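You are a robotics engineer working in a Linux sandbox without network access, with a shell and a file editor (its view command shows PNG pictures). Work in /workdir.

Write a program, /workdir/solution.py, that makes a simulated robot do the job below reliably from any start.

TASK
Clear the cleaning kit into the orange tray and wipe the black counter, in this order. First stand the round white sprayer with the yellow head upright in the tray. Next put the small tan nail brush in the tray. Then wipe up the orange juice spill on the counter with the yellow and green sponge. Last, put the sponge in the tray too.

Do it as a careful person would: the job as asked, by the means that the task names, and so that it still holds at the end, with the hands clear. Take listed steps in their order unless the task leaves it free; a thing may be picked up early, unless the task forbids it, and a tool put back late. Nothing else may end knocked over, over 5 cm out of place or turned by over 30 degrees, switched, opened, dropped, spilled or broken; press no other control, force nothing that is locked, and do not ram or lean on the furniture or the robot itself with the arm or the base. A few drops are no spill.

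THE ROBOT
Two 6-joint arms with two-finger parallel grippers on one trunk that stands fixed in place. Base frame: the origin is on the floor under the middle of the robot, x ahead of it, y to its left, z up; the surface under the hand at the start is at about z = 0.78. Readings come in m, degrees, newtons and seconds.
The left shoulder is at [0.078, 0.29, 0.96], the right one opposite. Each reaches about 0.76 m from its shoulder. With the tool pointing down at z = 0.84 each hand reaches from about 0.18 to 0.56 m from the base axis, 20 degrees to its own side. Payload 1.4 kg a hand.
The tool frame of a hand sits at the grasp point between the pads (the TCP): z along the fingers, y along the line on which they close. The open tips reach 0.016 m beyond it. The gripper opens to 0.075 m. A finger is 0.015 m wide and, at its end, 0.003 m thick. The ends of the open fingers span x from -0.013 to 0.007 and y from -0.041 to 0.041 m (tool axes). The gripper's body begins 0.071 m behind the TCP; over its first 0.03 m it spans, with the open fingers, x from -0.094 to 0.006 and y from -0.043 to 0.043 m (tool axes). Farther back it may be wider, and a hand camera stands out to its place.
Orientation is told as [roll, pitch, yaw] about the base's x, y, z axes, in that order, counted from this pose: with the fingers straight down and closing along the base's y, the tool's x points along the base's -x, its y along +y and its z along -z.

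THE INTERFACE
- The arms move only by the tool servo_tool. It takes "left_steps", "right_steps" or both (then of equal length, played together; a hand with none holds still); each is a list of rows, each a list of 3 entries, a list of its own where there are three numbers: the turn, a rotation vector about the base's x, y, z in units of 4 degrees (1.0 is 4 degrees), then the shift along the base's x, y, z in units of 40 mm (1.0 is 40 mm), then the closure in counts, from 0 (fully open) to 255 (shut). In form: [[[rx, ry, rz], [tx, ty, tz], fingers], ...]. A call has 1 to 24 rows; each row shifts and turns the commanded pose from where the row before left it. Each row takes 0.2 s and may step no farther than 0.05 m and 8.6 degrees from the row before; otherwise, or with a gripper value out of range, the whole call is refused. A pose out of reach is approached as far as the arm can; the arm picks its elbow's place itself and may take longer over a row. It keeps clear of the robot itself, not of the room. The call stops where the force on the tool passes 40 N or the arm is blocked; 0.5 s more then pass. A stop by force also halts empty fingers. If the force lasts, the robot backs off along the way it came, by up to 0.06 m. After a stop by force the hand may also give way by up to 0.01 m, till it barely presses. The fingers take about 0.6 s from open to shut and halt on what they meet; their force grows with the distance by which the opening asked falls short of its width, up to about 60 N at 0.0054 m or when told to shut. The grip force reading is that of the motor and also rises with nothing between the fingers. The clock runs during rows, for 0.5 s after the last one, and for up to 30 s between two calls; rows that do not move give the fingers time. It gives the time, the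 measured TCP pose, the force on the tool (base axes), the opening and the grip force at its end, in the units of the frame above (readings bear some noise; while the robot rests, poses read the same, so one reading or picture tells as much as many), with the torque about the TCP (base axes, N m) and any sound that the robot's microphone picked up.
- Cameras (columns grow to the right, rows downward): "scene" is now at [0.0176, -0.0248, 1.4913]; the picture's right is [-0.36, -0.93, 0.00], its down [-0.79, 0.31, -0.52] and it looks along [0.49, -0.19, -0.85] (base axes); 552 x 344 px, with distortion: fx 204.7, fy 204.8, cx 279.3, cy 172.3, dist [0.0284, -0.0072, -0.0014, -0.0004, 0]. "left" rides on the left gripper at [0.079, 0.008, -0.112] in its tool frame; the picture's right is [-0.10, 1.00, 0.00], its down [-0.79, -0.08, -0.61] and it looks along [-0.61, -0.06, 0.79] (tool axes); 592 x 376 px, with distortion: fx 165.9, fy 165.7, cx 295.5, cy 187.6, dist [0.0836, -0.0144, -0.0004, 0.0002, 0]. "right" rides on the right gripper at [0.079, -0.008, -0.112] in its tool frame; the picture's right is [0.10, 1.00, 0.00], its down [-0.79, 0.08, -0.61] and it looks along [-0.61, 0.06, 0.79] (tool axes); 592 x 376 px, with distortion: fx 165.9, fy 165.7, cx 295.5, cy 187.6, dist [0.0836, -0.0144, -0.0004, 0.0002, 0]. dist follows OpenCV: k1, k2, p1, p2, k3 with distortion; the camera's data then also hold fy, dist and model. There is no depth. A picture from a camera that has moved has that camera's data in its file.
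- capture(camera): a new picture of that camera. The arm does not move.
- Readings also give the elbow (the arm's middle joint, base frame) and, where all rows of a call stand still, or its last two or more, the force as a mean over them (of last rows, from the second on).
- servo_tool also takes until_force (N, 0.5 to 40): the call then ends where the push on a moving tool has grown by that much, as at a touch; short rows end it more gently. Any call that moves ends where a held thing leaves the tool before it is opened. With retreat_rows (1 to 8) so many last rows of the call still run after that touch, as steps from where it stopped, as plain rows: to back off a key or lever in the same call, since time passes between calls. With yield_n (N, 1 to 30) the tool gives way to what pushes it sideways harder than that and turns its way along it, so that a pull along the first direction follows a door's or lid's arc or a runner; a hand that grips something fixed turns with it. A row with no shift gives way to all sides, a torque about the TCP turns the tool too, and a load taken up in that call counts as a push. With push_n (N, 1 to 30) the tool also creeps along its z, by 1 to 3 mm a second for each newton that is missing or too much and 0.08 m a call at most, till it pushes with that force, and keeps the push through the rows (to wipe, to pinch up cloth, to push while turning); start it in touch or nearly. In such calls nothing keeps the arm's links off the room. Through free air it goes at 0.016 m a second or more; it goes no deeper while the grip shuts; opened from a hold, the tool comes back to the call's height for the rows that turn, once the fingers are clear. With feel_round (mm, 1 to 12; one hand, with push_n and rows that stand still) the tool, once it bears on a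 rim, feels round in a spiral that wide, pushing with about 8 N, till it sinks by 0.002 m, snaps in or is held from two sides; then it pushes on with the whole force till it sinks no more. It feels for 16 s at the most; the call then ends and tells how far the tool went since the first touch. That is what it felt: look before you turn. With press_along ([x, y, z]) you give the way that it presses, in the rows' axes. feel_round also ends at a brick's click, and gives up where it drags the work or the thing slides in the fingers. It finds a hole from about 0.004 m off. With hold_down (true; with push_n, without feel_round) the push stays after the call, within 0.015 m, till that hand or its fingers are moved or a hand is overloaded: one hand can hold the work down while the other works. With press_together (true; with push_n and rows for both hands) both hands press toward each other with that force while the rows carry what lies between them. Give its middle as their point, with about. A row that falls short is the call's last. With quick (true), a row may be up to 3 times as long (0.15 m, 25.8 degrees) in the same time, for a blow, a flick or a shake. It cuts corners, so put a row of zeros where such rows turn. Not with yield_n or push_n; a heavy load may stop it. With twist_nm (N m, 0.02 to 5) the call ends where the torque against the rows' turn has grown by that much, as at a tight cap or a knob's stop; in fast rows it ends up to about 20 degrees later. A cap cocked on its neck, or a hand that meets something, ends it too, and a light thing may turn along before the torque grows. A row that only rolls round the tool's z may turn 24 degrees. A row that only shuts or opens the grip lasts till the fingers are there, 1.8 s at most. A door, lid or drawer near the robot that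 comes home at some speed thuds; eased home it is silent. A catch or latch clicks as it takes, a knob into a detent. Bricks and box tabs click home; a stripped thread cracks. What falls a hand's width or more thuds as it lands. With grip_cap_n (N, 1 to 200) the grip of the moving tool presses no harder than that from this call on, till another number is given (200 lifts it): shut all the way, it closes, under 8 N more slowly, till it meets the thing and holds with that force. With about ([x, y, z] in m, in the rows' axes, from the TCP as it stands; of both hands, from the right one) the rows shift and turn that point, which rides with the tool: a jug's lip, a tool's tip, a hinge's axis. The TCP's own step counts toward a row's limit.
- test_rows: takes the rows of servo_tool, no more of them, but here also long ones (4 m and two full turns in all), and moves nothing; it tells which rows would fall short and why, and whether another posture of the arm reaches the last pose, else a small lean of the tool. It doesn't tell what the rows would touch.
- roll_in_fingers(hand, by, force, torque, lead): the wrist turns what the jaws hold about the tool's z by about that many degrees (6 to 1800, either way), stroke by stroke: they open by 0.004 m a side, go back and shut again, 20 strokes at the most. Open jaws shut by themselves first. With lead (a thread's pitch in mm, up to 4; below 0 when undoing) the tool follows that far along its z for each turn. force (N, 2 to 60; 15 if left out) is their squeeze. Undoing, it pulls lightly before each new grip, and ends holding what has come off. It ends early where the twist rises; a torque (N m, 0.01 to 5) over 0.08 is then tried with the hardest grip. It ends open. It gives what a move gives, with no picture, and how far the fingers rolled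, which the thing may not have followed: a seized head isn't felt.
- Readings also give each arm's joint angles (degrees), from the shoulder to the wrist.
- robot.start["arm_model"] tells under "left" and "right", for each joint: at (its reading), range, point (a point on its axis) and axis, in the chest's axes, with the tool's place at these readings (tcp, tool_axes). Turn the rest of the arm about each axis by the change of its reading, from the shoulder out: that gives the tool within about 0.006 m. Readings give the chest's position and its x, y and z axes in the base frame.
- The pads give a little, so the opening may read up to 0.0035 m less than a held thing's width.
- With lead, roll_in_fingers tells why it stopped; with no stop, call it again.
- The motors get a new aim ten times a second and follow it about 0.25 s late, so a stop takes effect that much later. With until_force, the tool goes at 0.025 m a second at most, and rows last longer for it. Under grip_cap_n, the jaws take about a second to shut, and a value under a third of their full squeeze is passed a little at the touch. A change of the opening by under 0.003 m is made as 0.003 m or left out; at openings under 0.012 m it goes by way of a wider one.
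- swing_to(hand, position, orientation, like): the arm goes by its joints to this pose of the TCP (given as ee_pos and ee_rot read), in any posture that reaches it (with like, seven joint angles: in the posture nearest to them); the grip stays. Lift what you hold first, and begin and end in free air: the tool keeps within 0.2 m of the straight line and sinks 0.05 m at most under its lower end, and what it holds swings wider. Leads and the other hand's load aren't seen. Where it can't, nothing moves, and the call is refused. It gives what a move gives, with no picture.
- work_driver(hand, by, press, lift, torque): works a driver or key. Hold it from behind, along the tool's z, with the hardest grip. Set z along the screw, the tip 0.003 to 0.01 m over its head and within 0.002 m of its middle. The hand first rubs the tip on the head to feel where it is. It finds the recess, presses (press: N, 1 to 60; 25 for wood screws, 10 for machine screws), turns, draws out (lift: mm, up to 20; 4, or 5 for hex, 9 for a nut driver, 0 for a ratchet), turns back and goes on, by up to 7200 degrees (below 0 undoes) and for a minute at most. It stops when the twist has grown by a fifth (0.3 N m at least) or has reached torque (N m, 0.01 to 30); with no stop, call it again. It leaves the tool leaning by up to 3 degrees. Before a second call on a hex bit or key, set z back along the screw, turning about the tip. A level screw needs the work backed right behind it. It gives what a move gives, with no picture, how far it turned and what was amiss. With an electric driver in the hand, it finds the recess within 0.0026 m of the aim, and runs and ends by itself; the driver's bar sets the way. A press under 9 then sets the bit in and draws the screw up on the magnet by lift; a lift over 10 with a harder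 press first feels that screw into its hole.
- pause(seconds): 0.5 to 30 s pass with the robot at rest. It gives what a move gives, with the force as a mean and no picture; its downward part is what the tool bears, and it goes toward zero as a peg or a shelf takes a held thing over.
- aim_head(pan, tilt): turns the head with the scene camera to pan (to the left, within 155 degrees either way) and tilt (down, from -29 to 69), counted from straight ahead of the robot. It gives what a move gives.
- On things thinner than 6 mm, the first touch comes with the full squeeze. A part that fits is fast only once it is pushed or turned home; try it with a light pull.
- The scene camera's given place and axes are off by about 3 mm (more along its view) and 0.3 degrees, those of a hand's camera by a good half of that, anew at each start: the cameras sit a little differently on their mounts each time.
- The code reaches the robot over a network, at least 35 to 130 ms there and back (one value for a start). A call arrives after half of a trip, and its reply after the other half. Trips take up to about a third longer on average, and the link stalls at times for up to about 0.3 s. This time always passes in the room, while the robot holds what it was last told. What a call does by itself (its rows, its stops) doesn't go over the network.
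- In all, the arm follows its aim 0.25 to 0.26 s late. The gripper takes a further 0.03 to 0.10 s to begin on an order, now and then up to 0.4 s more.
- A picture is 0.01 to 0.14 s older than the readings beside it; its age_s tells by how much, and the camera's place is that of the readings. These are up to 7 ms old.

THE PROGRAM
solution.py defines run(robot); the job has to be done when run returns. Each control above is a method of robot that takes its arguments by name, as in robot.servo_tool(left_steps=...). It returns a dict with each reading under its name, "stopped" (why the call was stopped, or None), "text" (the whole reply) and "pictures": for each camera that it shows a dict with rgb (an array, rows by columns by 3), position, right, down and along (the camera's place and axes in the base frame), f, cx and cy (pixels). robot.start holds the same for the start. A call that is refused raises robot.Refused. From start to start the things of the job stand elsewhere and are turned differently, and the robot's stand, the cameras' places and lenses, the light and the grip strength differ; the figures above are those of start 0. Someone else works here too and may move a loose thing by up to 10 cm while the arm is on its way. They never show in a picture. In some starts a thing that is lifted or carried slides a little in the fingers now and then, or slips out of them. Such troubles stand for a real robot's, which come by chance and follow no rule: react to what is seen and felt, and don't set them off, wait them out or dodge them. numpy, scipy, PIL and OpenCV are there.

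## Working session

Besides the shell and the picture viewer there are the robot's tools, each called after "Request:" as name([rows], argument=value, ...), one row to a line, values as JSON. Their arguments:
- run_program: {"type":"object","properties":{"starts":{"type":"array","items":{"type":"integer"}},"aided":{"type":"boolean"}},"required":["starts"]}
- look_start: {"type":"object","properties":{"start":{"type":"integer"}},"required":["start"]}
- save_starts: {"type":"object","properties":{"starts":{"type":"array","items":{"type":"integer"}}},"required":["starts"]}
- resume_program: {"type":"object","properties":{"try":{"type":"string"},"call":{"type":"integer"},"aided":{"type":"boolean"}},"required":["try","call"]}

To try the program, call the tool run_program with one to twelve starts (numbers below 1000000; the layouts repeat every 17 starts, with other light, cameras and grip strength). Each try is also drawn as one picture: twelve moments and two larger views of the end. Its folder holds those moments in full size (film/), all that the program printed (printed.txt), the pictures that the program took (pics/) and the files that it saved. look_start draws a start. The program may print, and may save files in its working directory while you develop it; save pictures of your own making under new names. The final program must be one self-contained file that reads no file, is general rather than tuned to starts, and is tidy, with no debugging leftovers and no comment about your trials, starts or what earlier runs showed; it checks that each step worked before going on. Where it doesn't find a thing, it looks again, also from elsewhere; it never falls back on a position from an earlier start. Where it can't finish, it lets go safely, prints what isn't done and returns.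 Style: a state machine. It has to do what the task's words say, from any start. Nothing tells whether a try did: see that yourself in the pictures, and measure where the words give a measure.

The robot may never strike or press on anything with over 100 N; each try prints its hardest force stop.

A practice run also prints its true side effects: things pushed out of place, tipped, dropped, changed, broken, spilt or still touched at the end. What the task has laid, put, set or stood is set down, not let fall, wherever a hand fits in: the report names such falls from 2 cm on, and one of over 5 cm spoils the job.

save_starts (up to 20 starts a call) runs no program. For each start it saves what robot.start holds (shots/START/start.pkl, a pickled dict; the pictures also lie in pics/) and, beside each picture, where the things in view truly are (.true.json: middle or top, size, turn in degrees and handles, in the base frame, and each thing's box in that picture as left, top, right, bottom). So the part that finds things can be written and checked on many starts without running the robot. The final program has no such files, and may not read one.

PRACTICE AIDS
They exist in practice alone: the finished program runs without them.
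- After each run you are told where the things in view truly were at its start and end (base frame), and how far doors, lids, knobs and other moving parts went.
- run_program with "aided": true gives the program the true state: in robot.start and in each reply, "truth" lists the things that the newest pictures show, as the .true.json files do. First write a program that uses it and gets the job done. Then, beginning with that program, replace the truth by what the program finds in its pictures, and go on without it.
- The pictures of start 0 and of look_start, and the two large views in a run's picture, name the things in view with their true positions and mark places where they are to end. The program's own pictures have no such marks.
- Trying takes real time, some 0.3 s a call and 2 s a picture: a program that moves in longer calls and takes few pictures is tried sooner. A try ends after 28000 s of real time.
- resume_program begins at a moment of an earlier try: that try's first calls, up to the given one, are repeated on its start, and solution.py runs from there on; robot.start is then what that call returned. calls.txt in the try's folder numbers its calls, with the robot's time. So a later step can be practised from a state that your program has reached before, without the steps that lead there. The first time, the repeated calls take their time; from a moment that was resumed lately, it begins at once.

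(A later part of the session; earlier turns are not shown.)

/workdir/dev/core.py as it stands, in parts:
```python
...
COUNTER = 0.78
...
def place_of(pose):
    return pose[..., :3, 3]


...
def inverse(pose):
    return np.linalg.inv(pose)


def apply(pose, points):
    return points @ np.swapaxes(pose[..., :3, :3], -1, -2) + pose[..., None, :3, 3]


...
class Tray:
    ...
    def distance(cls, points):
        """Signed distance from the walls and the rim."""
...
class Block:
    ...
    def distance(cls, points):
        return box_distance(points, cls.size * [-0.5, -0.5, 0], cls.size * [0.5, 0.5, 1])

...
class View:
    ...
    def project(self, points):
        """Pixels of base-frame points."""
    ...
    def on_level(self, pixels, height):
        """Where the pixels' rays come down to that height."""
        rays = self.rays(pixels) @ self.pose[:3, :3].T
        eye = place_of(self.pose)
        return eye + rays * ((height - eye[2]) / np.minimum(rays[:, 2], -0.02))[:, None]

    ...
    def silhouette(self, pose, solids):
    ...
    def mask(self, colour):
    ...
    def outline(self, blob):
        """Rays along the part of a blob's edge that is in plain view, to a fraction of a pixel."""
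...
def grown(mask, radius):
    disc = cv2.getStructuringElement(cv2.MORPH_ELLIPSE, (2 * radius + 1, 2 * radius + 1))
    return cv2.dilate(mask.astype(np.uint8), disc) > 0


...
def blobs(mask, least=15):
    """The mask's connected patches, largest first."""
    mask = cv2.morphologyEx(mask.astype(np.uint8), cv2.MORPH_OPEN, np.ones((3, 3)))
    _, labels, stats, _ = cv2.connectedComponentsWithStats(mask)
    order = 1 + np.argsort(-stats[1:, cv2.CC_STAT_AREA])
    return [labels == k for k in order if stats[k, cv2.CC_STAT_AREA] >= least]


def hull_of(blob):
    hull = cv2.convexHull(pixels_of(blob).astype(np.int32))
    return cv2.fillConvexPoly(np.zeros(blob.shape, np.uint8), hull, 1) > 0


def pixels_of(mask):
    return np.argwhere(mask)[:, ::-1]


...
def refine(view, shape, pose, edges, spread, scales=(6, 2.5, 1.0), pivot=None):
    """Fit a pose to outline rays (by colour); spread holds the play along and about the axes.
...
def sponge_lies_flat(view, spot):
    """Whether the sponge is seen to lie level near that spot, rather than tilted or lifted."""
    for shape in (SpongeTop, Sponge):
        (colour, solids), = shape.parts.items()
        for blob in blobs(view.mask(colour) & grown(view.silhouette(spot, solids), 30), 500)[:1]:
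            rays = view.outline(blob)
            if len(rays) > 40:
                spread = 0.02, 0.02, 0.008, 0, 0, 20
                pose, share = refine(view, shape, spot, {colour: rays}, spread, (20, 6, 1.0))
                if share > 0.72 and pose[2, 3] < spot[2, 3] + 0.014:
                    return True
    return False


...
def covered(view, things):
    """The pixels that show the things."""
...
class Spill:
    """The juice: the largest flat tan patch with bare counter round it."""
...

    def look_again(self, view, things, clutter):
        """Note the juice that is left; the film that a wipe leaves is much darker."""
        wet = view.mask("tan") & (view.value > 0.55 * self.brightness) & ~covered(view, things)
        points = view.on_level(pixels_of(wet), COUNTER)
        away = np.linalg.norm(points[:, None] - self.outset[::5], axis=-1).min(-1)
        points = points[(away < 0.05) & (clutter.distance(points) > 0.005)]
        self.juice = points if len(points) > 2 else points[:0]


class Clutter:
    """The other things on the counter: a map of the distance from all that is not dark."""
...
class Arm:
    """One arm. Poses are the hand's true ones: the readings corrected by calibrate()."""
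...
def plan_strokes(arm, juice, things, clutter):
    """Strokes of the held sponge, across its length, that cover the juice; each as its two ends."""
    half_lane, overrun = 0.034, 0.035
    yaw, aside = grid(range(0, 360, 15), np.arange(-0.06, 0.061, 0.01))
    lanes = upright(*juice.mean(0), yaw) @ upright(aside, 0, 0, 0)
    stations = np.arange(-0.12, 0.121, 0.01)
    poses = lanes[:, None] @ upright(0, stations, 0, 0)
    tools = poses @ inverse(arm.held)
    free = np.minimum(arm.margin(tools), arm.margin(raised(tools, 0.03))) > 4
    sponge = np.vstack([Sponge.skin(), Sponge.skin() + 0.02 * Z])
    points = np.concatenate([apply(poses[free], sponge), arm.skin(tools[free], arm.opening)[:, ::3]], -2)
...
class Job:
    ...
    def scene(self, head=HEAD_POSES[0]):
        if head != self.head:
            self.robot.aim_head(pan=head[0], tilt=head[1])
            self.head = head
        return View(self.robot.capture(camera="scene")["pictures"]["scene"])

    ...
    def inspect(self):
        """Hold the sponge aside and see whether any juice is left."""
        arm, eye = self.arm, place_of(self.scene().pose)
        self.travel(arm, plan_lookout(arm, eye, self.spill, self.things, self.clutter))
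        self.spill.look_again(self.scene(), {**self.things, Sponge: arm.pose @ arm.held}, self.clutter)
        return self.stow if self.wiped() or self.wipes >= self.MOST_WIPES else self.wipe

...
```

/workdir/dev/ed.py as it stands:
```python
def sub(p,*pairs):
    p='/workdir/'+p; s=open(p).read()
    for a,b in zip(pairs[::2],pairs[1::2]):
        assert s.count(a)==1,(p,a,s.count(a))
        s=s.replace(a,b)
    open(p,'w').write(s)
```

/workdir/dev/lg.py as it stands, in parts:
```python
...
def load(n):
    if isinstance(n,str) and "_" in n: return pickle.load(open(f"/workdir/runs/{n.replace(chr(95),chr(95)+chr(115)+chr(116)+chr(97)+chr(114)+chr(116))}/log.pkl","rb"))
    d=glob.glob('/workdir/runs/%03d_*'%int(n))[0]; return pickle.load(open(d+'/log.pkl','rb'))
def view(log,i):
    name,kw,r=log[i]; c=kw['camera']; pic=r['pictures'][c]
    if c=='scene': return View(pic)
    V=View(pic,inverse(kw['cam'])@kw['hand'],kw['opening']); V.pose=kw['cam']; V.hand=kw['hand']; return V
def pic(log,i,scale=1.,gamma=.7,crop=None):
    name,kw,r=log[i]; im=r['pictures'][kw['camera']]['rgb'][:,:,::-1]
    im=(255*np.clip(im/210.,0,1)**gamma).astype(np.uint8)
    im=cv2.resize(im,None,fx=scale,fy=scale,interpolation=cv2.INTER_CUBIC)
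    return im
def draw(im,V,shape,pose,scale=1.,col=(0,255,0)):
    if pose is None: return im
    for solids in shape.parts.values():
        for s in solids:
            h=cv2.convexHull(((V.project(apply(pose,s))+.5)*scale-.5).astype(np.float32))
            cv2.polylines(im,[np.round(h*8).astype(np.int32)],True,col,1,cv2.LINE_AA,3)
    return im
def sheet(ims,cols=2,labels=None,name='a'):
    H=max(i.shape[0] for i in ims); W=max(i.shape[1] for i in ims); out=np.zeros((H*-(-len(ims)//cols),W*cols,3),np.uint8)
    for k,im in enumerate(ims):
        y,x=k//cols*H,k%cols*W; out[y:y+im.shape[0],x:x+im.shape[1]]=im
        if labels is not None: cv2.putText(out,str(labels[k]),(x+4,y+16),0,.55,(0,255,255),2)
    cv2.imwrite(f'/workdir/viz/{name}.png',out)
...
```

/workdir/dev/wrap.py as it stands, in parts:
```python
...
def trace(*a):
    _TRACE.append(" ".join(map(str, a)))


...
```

View /workdir/viz/a.png

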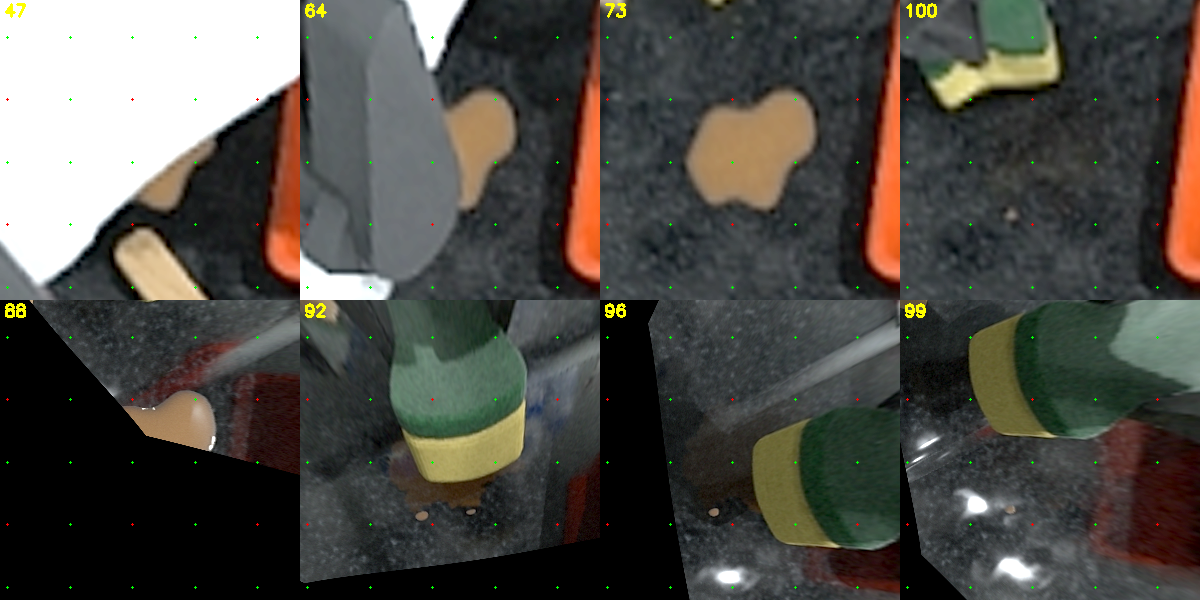

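```bash
cd /workdir && cat > dev/t52.py <<'E'
import sys; sys.path.insert(0,'/workdir/dev')
from lg import *
import core,os
for d in sorted(sum([glob.glob('/workdir/runs/%s_*'%p) for p in sys.argv[1:]],[])):
    log=pickle.load(open(d+'/log.pkl','rb'))
    st=[(i,s[0],s[1]) for i,e in enumerate(log) for s in e[1].get('states',[])]
    iw=[i for i,n,s in st if n=='wipe']
    if not iw: continue
    sc=[i for i,e in enumerate(log) if e[0]=='capture' and e[1]['camera']=='scene']
    snap=st[-1][2]; sp=snap['spill']
    before=view(log,[i for i in sc if i<iw[0]][-1])
    u=np.round(before.project(sp['outset'])).astype(int)
    warm=lambda V: V.image[...,0]-V.image[...,2]
    w0=np.median(warm(before)[u[:,1],u[:,0]]); 
    reg=np.zeros(before.value.shape,bool); reg[u[:,1],u[:,0]]=True; reg=grown(reg,4)
    ins=[i for i,n,s in st if n=='inspect'][-1]
    out=[]
    for i in ([i for i in sc if i>ins][1], sc[-1]):
        V=view(log,i); things={getattr(core,k):v for k,v in snap['things'].items()}
        r=reg&~covered(V,things)&~grown(V.value>0.8*sp['brightness'],3)
        bg=np.median(V.value[r]); 
        k=np.argmax(np.where(r,V.value,0)); y,x=np.unravel_index(k,r.shape)
        k2=np.argmax(np.where(r,warm(V),-99)); y2,x2=np.unravel_index(k2,r.shape)
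        out.append('bg %.2f max %.2f (w %.2f h%3.0f s%.2f) wmax %.2f (v %.2f)'%(bg/sp['brightness'],V.value[y,x]/sp['brightness'],warm(V)[y,x]/w0,V.hue[y,x],V.saturation[y,x],warm(V)[y2,x2]/w0,V.value[y2,x2]/sp['brightness']))
    print(os.path.basename(d)[9:],'B%3.0f'%sp['brightness'],' | '.join(out))
E
python3 dev/t52.py 027 031 032 033
```

```text
31001 B 79 bg 0.20 max 0.29 (w 0.02 h353 s0.04) wmax 0.14 (v 0.27) | bg 0.20 max 0.29 (w -0.04 h225 s0.08) wmax 0.02 (v 0.19)
31002 B 81 bg 0.19 max 0.31 (w 0.06 h 17 s0.12) wmax 0.10 (v 0.22) | bg 0.20 max 0.29 (w -0.02 h267 s0.06) wmax 0.03 (v 0.20)
31003 B 72 bg 0.19 max 0.30 (w 0.01 h321 s0.06) wmax 0.13 (v 0.26) | bg 0.18 max 0.29 (w -0.01 h162 s0.02) wmax 0.03 (v 0.18)
31004 B 72 bg 0.18 max 0.27 (w 0.04 h 18 s0.10) wmax 0.16 (v 0.25) | bg 0.18 max 0.27 (w 0.02 h  1 s0.04) wmax 0.04 (v 0.20)
31005 B 91 bg 0.22 max 0.35 (w 0.14 h 22 s0.24) wmax 0.17 (v 0.33) | bg 0.21 max 0.34 (w 0.02 h 13 s0.03) wmax 0.04 (v 0.23)
31006 B 77 bg 0.18 max 0.29 (w 0.01 h309 s0.08) wmax 0.08 (v 0.23) | bg 0.18 max 0.30 (w -0.03 h184 s0.06) wmax 0.02 (v 0.15)
31007 B 85 bg 0.21 max 0.30 (w 0.02 h360 s0.03) wmax 0.21 (v 0.26) | bg 0.20 max 0.30 (w -0.00 h288 s0.04) wmax 0.03 (v 0.19)
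31008 B 78 bg 0.20 max 0.30 (w 0.06 h 13 s0.12) wmax 0.09 (v 0.21) | bg 0.20 max 0.31 (w -0.05 h213 s0.09) wmax 0.01 (v 0.25)
31009 B 83 bg 0.20 max 0.30 (w 0.04 h  9 s0.07) wmax 0.14 (v 0.26) | bg 0.21 max 0.29 (w -0.02 h253 s0.04) wmax -0.01 (v 0.23)
31010 B 65 bg 0.22 max 0.62 (w 0.27 h 20 s0.24) wmax 0.27 (v 0.62) | bg 0.22 max 0.63 (w 0.28 h 19 s0.25) wmax 0.28 (v 0.63)
31011 B 82 bg 0.19 max 0.30 (w 0.03 h  0 s0.06) wmax 0.08 (v 0.25) | bg 0.20 max 0.30 (w -0.00 h155 s0.01) wmax 0.01 (v 0.22)
31012 B 68 bg 0.19 max 0.29 (w 0.01 h344 s0.03) wmax 0.07 (v 0.18) | bg 0.19 max 0.27 (w 0.02 h 30 s0.05) wmax 0.03 (v 0.27)
42001 B 79 bg 0.20 max 0.33 (w 0.05 h353 s0.10) wmax 0.11 (v 0.24) | bg 0.20 max 0.30 (w -0.03 h201 s0.06) wmax 0.03 (v 0.14)
42002 B 72 bg 0.18 max 0.27 (w 0.03 h 14 s0.06) wmax 0.18 (v 0.27) | bg 0.17 max 0.28 (w -0.00 h269 s0.02) wmax 0.02 (v 0.18)
42003 B 91 bg 0.22 max 0.32 (w 0.01 h340 s0.02) wmax 0.09 (v 0.23) | bg 0.22 max 0.30 (w -0.02 h244 s0.05) wmax 0.01 (v 0.30)
42004 B 88 bg 0.22 max 0.31 (w 0.12 h 24 s0.24) wmax 0.15 (v 0.28) | bg 0.21 max 0.33 (w 0.02 h335 s0.05) wmax 0.05 (v 0.26)
42005 B 76 bg 0.19 max 0.27 (w -0.04 h223 s0.08) wmax 0.05 (v 0.19) | bg 0.20 max 0.28 (w -0.00 h285 s0.04) wmax -0.00 (v 0.28)
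42006 B 75 bg 0.19 max 0.31 (w 0.07 h 32 s0.13) wmax 0.08 (v 0.21) | bg 0.19 max 0.33 (w -0.02 h238 s0.04) wmax 0.05 (v 0.26)
42007 B 72 bg 0.18 max 0.39 (w 0.10 h 26 s0.16) wmax 0.14 (v 0.26) | bg 0.19 max 0.35 (w 0.04 h 25 s0.08) wmax 0.06 (v 0.24)
42008 B 73 bg 0.19 max 0.29 (w 0.07 h 22 s0.15) wmax 0.18 (v 0.25) | bg 0.20 max 0.28 (w 0.00 h304 s0.05) wmax 0.03 (v 0.22)
42009 B 75 bg 0.24 max 0.49 (w 0.14 h 28 s0.15) wmax 0.15 (v 0.28) | bg 0.24 max 0.50 (w 0.10 h  8 s0.11) wmax 0.10 (v 0.50)
42010 B 82 bg 0.19 max 0.32 (w 0.08 h 18 s0.15) wmax 0.10 (v 0.24) | bg 0.19 max 0.30 (w -0.01 h253 s0.03) wmax 0.01 (v 0.25)
42011 B 69 bg 0.18 max 0.26 (w -0.02 h206 s0.04) wmax 0.03 (v 0.21) | bg 0.18 max 0.27 (w -0.01 h282 s0.05) wmax 0.01 (v 0.20)
42012 B 72 bg 0.19 max 0.32 (w -0.03 h232 s0.06) wmax 0.15 (v 0.11) | bg 0.20 max 0.31 (w 0.02 h336 s0.05) wmax 0.05 (v 0.08)
53001 B 78 bg 0.19 max 0.31 (w 0.07 h357 s0.15) wmax 0.10 (v 0.20) | bg 0.20 max 0.33 (w -0.02 h192 s0.03) wmax 0.05 (v 0.24)
53002 B 81 bg 0.21 max 0.31 (w 0.11 h 32 s0.20) wmax 0.18 (v 0.29) | bg 0.21 max 0.29 (w 0.00 h316 s0.03) wmax 0.02 (v 0.22)
53003 B 70 bg 0.17 max 0.27 (w 0.02 h 17 s0.04) wmax 0.12 (v 0.20) | bg 0.17 max 0.27 (w -0.01 h280 s0.07) wmax 0.03 (v 0.19)
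53004 B 73 bg 0.18 max 0.28 (w 0.02 h343 s0.06) wmax 0.09 (v 0.23) | bg 0.18 max 0.27 (w -0.03 h235 s0.08) wmax 0.03 (v 0.23)
53005 B 91 bg 0.21 max 0.32 (w 0.08 h 18 s0.15) wmax 0.11 (v 0.23) | bg 0.21 max 0.32 (w -0.02 h199 s0.04) wmax 0.04 (v 0.26)
53006 B 77 bg 0.19 max 0.27 (w 0.03 h 30 s0.08) wmax 0.06 (v 0.25) | bg 0.20 max 0.29 (w -0.04 h202 s0.09) wmax 0.01 (v 0.28)
53007 B 66 bg 0.17 max 0.30 (w 0.10 h 40 s0.21) wmax 0.18 (v 0.27) | bg 0.17 max 0.28 (w -0.01 h164 s0.02) wmax 0.04 (v 0.15)
53008 B 69 bg 0.25 max 0.34 (w 0.09 h 10 s0.14) wmax 0.16 (v 0.25) | bg 0.23 max 0.32 (w 0.04 h 20 s0.07) wmax 0.04 (v 0.32)
53009 B 74 bg 0.19 max 0.29 (w 0.03 h  3 s0.07) wmax 0.14 (v 0.19) | bg 0.18 max 0.28 (w 0.01 h317 s0.10) wmax 0.04 (v 0.25)
53010 B 76 bg 0.21 max 0.34 (w 0.11 h  7 s0.19) wmax 0.18 (v 0.29) | bg 0.20 max 0.29 (w 0.00 h308 s0.05) wmax 0.03 (v 0.24)
53011 B 83 bg 0.19 max 0.29 (w 0.01 h 83 s0.03) wmax 0.11 (v 0.19) | bg 0.19 max 0.29 (w -0.01 h271 s0.05) wmax 0.08 (v 0.24)
53012 B 68 bg 0.16 max 0.25 (w -0.04 h250 s0.11) wmax 0.06 (v 0.08) | bg 0.17 max 0.25 (w -0.01 h174 s0.02) wmax 0.03 (v 0.09)
64000 B 87 bg 0.20 max 0.29 (w -0.01 h220 s0.03) wmax 0.03 (v 0.20) | bg 0.20 max 0.31 (w -0.02 h250 s0.06) wmax -0.02 (v 0.23)
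64001 B 88 bg 0.22 max 0.35 (w 0.07 h 17 s0.11) wmax 0.17 (v 0.27) | bg 0.22 max 0.33 (w 0.02 h336 s0.05) wmax 0.03 (v 0.20)
64002 B 81 bg 0.20 max 0.35 (w 0.09 h 12 s0.15) wmax 0.16 (v 0.24) | bg 0.20 max 0.31 (w -0.02 h148 s0.08) wmax 0.04 (v 0.19)
64003 B 59 bg 0.15 max 0.23 (w 0.01 h 50 s0.04) wmax 0.07 (v 0.19) | bg 0.15 max 0.25 (w -0.00 h221 s0.01) wmax 0.02 (v 0.21)
64004 B 75 bg 0.18 max 0.29 (w 0.02 h  1 s0.04) wmax 0.08 (v 0.20) | bg 0.19 max 0.29 (w -0.04 h220 s0.08) wmax 0.03 (v 0.20)
64005 B 72 bg 0.19 max 0.28 (w -0.04 h221 s0.09) wmax 0.06 (v 0.21) | bg 0.20 max 0.31 (w -0.04 h243 s0.09) wmax 0.01 (v 0.25)
64006 B 85 bg 0.22 max 0.31 (w 0.03 h349 s0.07) wmax 0.16 (v 0.29) | bg 0.22 max 0.30 (w -0.02 h226 s0.04) wmax -0.00 (v 0.25)
64007 B 65 bg 0.21 max 0.31 (w 0.06 h 30 s0.11) wmax 0.11 (v 0.24) | bg 0.21 max 0.31 (w -0.02 h265 s0.05) wmax 0.02 (v 0.20)
64008 B 79 bg 0.20 max 0.33 (w 0.10 h 19 s0.19) wmax 0.15 (v 0.20) | bg 0.20 max 0.31 (w -0.04 h189 s0.08) wmax 0.05 (v 0.25)
64009 B 72 bg 0.18 max 0.25 (w -0.00 h294 s0.04) wmax 0.09 (v 0.19) | bg 0.19 max 0.26 (w 0.01 h330 s0.05) wmax 0.02 (v 0.24)
64010 B 89 bg 0.18 max 0.49 (w 0.19 h 26 s0.22) wmax 0.19 (v 0.49) | bg 0.19 max 0.48 (w 0.14 h 21 s0.18) wmax 0.14 (v 0.48)
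64011 B 69 bg 0.16 max 0.27 (w 0.06 h 20 s0.14) wmax 0.13 (v 0.25) | bg 0.17 max 0.26 (w 0.00 h 86 s0.02) wmax 0.08 (v 0.10)
```

```bash
cd /workdir && cat > dev/t53.py <<'E'
import sys; sys.path.insert(0,'/workdir/dev')
from lg import *
import core,os,re
ims=[];lab=[]
for d in sorted(sum([glob.glob('/workdir/runs/%s_*'%p) for p in sys.argv[1:]],[])):
    T=open(d+'/trace.txt').read().split('\n')
    idx=[(int(T[k-1].split()[0][1:]),'True' in l) for k,l in enumerate(T) if 'sponge_lies_flat' in l]
    log=pickle.load(open(d+'/log.pkl','rb'))
    for i,ok in idx:
        st=[(j,s[0],s[1]) for j,e in enumerate(log) for s in e[1].get('states',[]) if j>=i][0]
        spot=st[2]['things'].get('Sponge')
        if spot is None: continue
        V=view(log,i); out=[]; im=pic(log,i,1.5)
        for shape in (SpongeTop,Sponge):
            (colour,solids),=shape.parts.items()
            for blob in blobs(V.mask(colour)&grown(V.silhouette(spot,solids),30),500)[:1]:
                rays=V.outline(blob)
                pose,share=refine(V,shape,spot,{colour:rays},(0.02,0.02,0.008,0,0,20),(20,6,1.0))
                out.append('%s %.2f dz%3.0f n%d'%(colour,share,1000*(pose[2,3]-spot[2,3]),len(rays)))
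                draw(im,V,shape,pose,1.5,(0,0,255) if shape is Sponge else (255,0,255))
        lean=np.degrees(np.arccos(-V.hand[2,2]))
        if not ok or lean>33: print(os.path.basename(d),i,ok,'lean %.0f'%lean,out)
        if not ok: ims.append(im[60:360,280:620]); lab.append(os.path.basename(d)[9:]+' %d'%i)
sheet(ims[:12],4,lab)
E
python3 dev/t53.py 020 021 027 028 031 032 033
```

```text
020_start17 98 True lean 40 ['green 0.86 dz -3 n174', 'sponge 0.94 dz -2 n220']
020_start21 101 True lean 45 ['green 0.89 dz -1 n114', 'sponge 0.91 dz -2 n170']
020_start22 103 True lean 36 ['green 0.88 dz -1 n186', 'sponge 0.97 dz -0 n226']
020_start27 109 True lean 46 ['green 0.88 dz -2 n139', 'sponge 0.93 dz -1 n189']
020_start33 100 True lean 36 ['green 0.93 dz -2 n181', 'sponge 0.97 dz -2 n231']
021_start12012 120 True lean 50 ['green 0.72 dz -4 n137', 'sponge 0.79 dz -2 n194']
021_start6006 111 True lean 35 ['green 0.66 dz -4 n192', 'sponge 0.93 dz -2 n233']
027_start31001 96 True lean 46 ['green 0.85 dz -3 n142', 'sponge 0.88 dz -2 n194']
027_start31008 95 True lean 46 ['green 0.97 dz -8 n160', 'sponge 0.95 dz -6 n219']
027_start31012 98 True lean 40 ['green 0.85 dz -4 n171', 'sponge 0.86 dz -3 n222']
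028_start12012 101 False lean 51 ['green 0.55 dz -8 n157', 'sponge 0.67 dz -4 n216']
028_start12012 107 False lean 51 ['green 0.52 dz -7 n155', 'sponge 0.67 dz -2 n212']
028_start12012 113 False lean 51 ['green 0.59 dz -5 n147', 'sponge 0.68 dz -2 n204']
028_start6006 125 True lean 35 ['green 0.92 dz -5 n192', 'sponge 0.89 dz -4 n236']
031_start42006 103 True lean 36 ['green 0.94 dz  1 n197', 'sponge 0.97 dz  2 n243']
031_start42007 95 True lean 41 ['green 0.74 dz -4 n182', 'sponge 0.90 dz -3 n239']
031_start42011 101 True lean 40 ['green 0.94 dz -4 n175', 'sponge 0.90 dz -3 n242']
031_start42012 106 True lean 36 ['green 0.77 dz -3 n182', 'sponge 0.50 dz -2 n183']
032_start53005 97 True lean 36 ['green 0.91 dz  3 n200', 'sponge 0.94 dz  4 n243']
032_start53006 96 True lean 41 ['green 0.79 dz -2 n173', 'sponge 0.91 dz -1 n226']
032_start53010 96 True lean 40 ['green 0.75 dz -3 n167', 'sponge 0.91 dz -1 n221']
032_start53011 125 True lean 36 ['green 0.94 dz -1 n188', 'sponge 0.96 dz -0 n233']
033_start64005 96 True lean 40 ['green 0.74 dz -3 n166', 'sponge 0.45 dz -2 n166']
033_start64009 97 False lean 41 ['green 0.68 dz -2 n163', 'sponge 0.36 dz-18 n163']
033_start64009 103 False lean 41 ['green 0.72 dz -3 n175', 'sponge 0.45 dz  3 n175']
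033_start64009 109 False lean 40 ['green 0.65 dz -4 n172', 'sponge 0.56 dz -3 n176']
```

View /workdir/viz/a.png

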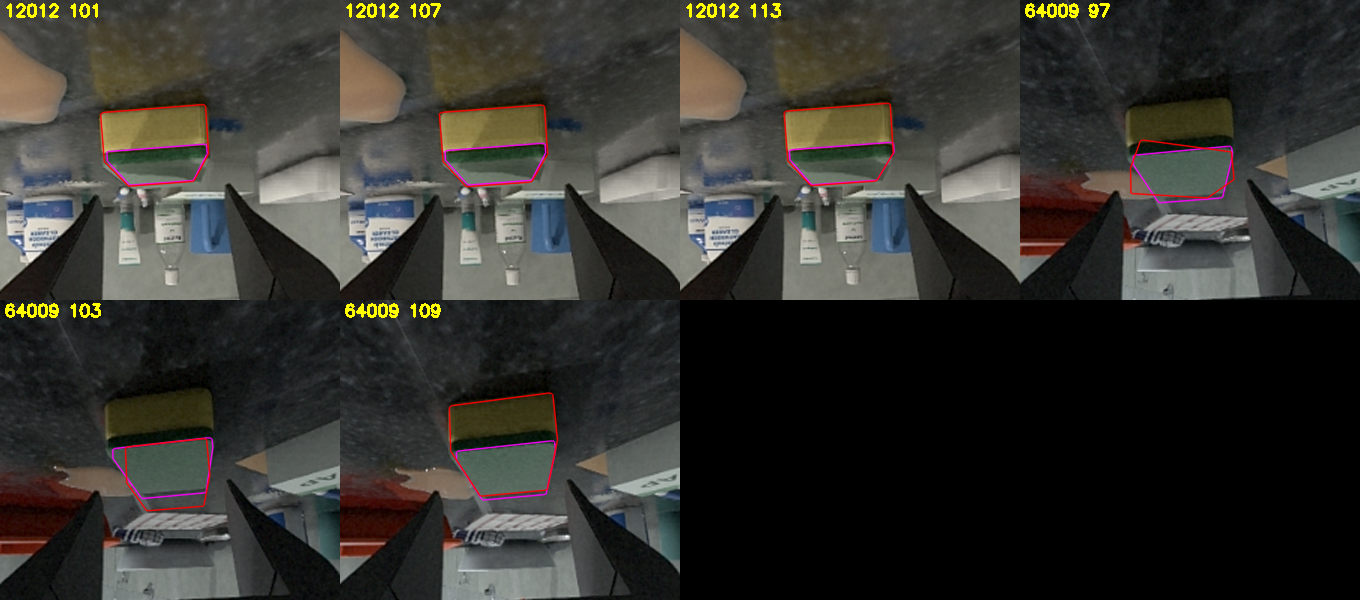

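```bash
cd /workdir && grep -l "lies_flat False" runs/*/trace.txt; grep -c "lies_flat True" runs/*/trace.txt | awk -F: '{s+=$2} END{print s}'; grep -l "sponge_lies_flat\|shed_sponge" dev/*.py
```

```text
runs/028_start12012/trace.txt
runs/033_start64009/trace.txt
103
dev/core.py
dev/t29.py
dev/t53.py
dev/wrap.py
```

```bash
cd /workdir && cat dev/t29.py; python3 dev/t29.py 2>&1 | tail -50
```

```text
import sys; sys.path.insert(0,'/workdir/dev')
from lg import *
ims=[];lab=[]
for r in sys.argv[1:]:
    log=load(r); snap=None; 
    for i,(n,kw,rep) in enumerate(log):
        for s in kw.get('states',[]): snap=s
        if n=='capture' and kw['camera']=='left' and snap and snap[0] in('stow','set_aside') and snap[1]['shape']=='Sponge' and kw['load'] is None and log[i-1][0]=='servo_tool' and np.abs(log[i-1][1]['left_steps'][0][1]).max()>0:
            nxt=[s for e in log[i:] for s in e[1].get('states',[])]
            T=nxt[0][1]['things']; V=view(log,i)
            p=find_thing(V,Sponge,T['Tray'],T['Sponge'])
            print(r,i,snap[0],sponge_lies_flat(V,T['Sponge']),None if p is None else (place_of(p-T['Sponge']).round(3),round(wrap(yaw_of(p)-yaw_of(T['Sponge']),180))), 'lift %.3f'%((V.hand@kw['held'])[2,3]-T['Sponge'][2,3]))
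            ims.append(draw(pic(log,i),V,Sponge,p)[40:260,150:450]); lab.append(f'{r} {i}')
sheet(ims,5,lab)
Traceback (most recent call last):
  File "/workdir/dev/t29.py", line 14, in <module>
    sheet(ims,5,lab)
    ~~~~~^^^^^^^^^^^
  File "/workdir/dev/lg.py", line 25, in sheet
    H=max(i.shape[0] for i in ims); W=max(i.shape[1] for i in ims); out=np.zeros((H*-(-len(ims)//cols),W*cols,3),np.uint8)
ValueError: max() iterable argument is empty
```

```bash
cd /workdir && ls runs | tr '\n' ' ' | cut -c1-1200; R=$(ls runs | grep -E "^01[5-9]" | sed 's/_start/_/'); python3 dev/t29.py $R 2>&1 | tail -50
```

```text
002_start8 003_start9 005_start7 006_start7 007_start7 008_start7 009_start0 009_start1 009_start7 010_start0 011_start0 012_start0 013_start0 013_start1 013_start2 013_start3 013_start4 013_start5 014_start10 014_start11 014_start12 014_start13 014_start14 014_start15 014_start16 014_start2 014_start3 014_start6 018_start13 018_start19 018_start2 018_start6 019_start19 020_start17 020_start20 020_start21 020_start22 020_start23 020_start25 020_start27 020_start33 020_start36 020_start53 021_start1001 021_start10010 021_start11011 021_start12012 021_start2002 021_start3003 021_start4004 021_start5005 021_start6006 021_start7007 021_start8008 021_start9009 022_start3003 023_start3003 024_start3003 025_start3003 026_start3003 027_start31001 027_start31002 027_start31003 027_start31004 027_start31005 027_start31006 027_start31007 027_start31008 027_start31009 027_start31010 027_start31011 027_start31012 028_start12012 028_start3003 028_start31004 028_start31009 028_start6006 029_start41 029_start44 030_start2 031_start42001 031_start42002 031_start42003 031_start42004 031_start42005 031_start42006 031_start42007 031_start42008 031_start42009 031_start42010 031_start42011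 031_start4201
018_13 134 stow True (array([ 0.003, -0.008,  0.001]), 1) lift 0.050
018_2 110 set_aside True (array([ 0.004, -0.001,  0.001]), -10) lift 0.049
018_2 153 stow True (array([ 0.005, -0.008,  0.   ]), 0) lift 0.051
018_6 139 stow True (array([ 0.003, -0.007, -0.002]), 0) lift 0.044
019_19 54 stow True (array([ 0.002, -0.008, -0.001]), -1) lift 0.047
```

```bash
cd /workdir && python3 - <<'E'
import sys; sys.path.insert(0,'dev')
from ed import sub
sub('src/30_vision.py','share > 0.72 and','share > 0.6 and',
'''    def look_again(self, view, things, clutter):
        """Note the juice that is left; the film that a wipe leaves is much darker."""
        wet = view.mask("tan") & (view.value > 0.55 * self.brightness) & ~covered(view, things)
        points = view.on_level(pixels_of(wet), COUNTER)
        away = np.linalg.norm(points[:, None] - self.outset[::5], axis=-1).min(-1)
        points = points[(away < 0.05) & (clutter.distance(points) > 0.005)]
        self.juice = points if len(points) > 2 else points[:0]
''','''    def look_again(self, view, things, clutter, for_drops=False):
        """Note the juice that is left; the film that a wipe leaves is much darker.

        A single drop is hardly larger than a pixel, and so it looks dimmer and paler.
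        """
        def nearby(mask, reach):
            points = view.on_level(pixels_of(mask & ~covered(view, things)), COUNTER)
            away = np.linalg.norm(points[:, None] - self.outset[::2], axis=-1).min(-1)
            return points[(away < reach) & (clutter.distance(points) > 0.005)]

        puddles = nearby(view.mask("tan") & (view.value > 0.55 * self.brightness), 0.05)
        self.juice = puddles if len(puddles) > 2 else puddles[:0]
        if for_drops:
            drops = specks(view.value > 0.43 * self.brightness) & (view.hue < 45) & (view.saturation > 0.1)
            self.juice = np.vstack([self.juice, nearby(drops, 0.02)])
''','''def hull_of(blob):''','''def specks(mask, most=15):
    """The mask's patches of no more than a few pixels."""
    _, labels, stats, _ = cv2.connectedComponentsWithStats(mask.astype(np.uint8))
    return mask & (stats[labels, cv2.CC_STAT_AREA] <= most)


def hull_of(blob):''')
sub('src/50_plans.py','half_lane, overrun = 0.034, 0.035','half_lane, overrun = 0.03, 0.035')
sub('src/60_job.py','''        self.spill.look_again(self.scene(), {**self.things, Sponge: arm.pose @ arm.held}, self.clutter)
''','''        things = {**self.things, Sponge: arm.pose @ arm.held}
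        self.spill.look_again(self.scene(), things, self.clutter, for_drops=self.wipes < 3)
''')
E
python3 dev/build.py dev; cat > dev/t54.py <<'E'
import sys; sys.path.insert(0,'/workdir/dev')
from lg import *
import core,os
class R:
    def __init__(s,st): s.start=st
ns=[]
for d in sorted(sum([glob.glob('/workdir/runs/%s_*'%p) for p in sys.argv[1:]],[])):
    log=pickle.load(open(d+'/log.pkl','rb'))
    st=[(i,s[0],s[1]) for i,e in enumerate(log) for s in e[1].get('states',[])]
    ins=[(i,s) for i,n,s in st if n=='inspect']
    if not ins: continue
    sc=[i for i,e in enumerate(log) if e[0]=='capture' and e[1]['camera']=='scene']
    i0,snap=ins[-1]; nxt=[s for i,n,s in st if i>i0][0]
    def mk(snap):
        sp=Spill.__new__(Spill); sp.__dict__.update(snap['spill']); cl=Clutter.__new__(Clutter); cl.__dict__.update(snap['clutter'])
        things={getattr(core,k):v for k,v in snap['things'].items()}
        arm=Arm(R(log[0][2]),snap['side']); a=snap['arms'][snap['side']]
        arm.joint_error,arm.base_error,arm.held,arm.read_pose,arm.opening=a['joint_error'],a['base_error'],a['held'],a['read_pose'],a['opening']
        return sp,cl,things,arm
    sp,cl,things,arm=mk(nxt)
    V=view(log,[i for i in sc if i>i0][1])
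    sp.look_again(V,{**things,Sponge:arm.pose@arm.held},cl,True)
    extra=plan_strokes(arm,sp.juice,things,cl) if len(sp.juice) else []
    if len(sp.juice): print(os.path.basename(d),len(sp.juice),sp.juice.mean(0),[place_of(s)[:,:2].round(3).tolist() for s in extra])
    sp,cl,things,arm=mk([s for i,n,s in st if n=='wipe'][0])
    S=plan_strokes(arm,sp.juice,things,cl); left=np.ones(len(sp.juice),bool)
    for a,b in S:
        l=apply(inverse(a),sp.juice); L=np.linalg.norm(place_of(b-a)); left&=~((abs(l[:,0])<.03)&(l[:,1]>-.01)&(l[:,1]<L+.01))
    ns.append((len(S),int(left.sum())))
print(ns)
E
python3 dev/t54.py 020 021 027 031 032 033
```

```text
021_start8008 1 [0.4587 0.3089 0.78  ] [[[0.488, 0.317], [0.43, 0.301]]]
027_start31010 5 [0.4459 0.2559 0.78  ] [[[0.425, 0.235], [0.467, 0.277]]]
031_start42009 2 [0.4505 0.2517 0.78  ] [[[0.429, 0.23], [0.472, 0.273]]]
033_start64010 1 [0.4073 0.2171 0.78  ] [[[0.429, 0.238], [0.386, 0.196]]]
[(3, 0), (3, 0), (3, 0), (4, 0), (3, 11), (4, 4), (3, 0), (3, 0), (3, 0), (3, 0), (3, 0), (3, 0), (3, 0), (3, 0), (3, 0), (3, 0), (3, 0), (3, 0), (3, 0), (3, 0), (3, 0), (3, 0), (3, 0), (3, 0), (3, 0), (3, 0), (2, 0), (3, 0), (3, 0), (3, 0), (2, 0), (3, 0), (3, 0), (3, 0), (3, 0), (3, 0), (3, 0), (3, 0), (3, 0), (2, 0), (3, 0), (3, 0), (3, 0), (4, 0), (4, 0), (3, 0), (3, 0), (3, 0), (3, 0), (3, 0), (3, 0), (3, 0), (2, 0), (3, 0), (3, 0), (4, 0), (3, 10), (2, 0), (3, 0), (3, 0), (2, 0), (3, 0), (3, 0), (3, 0), (3, 0), (3, 0), (3, 0), (3, 0), (4, 13)]
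```

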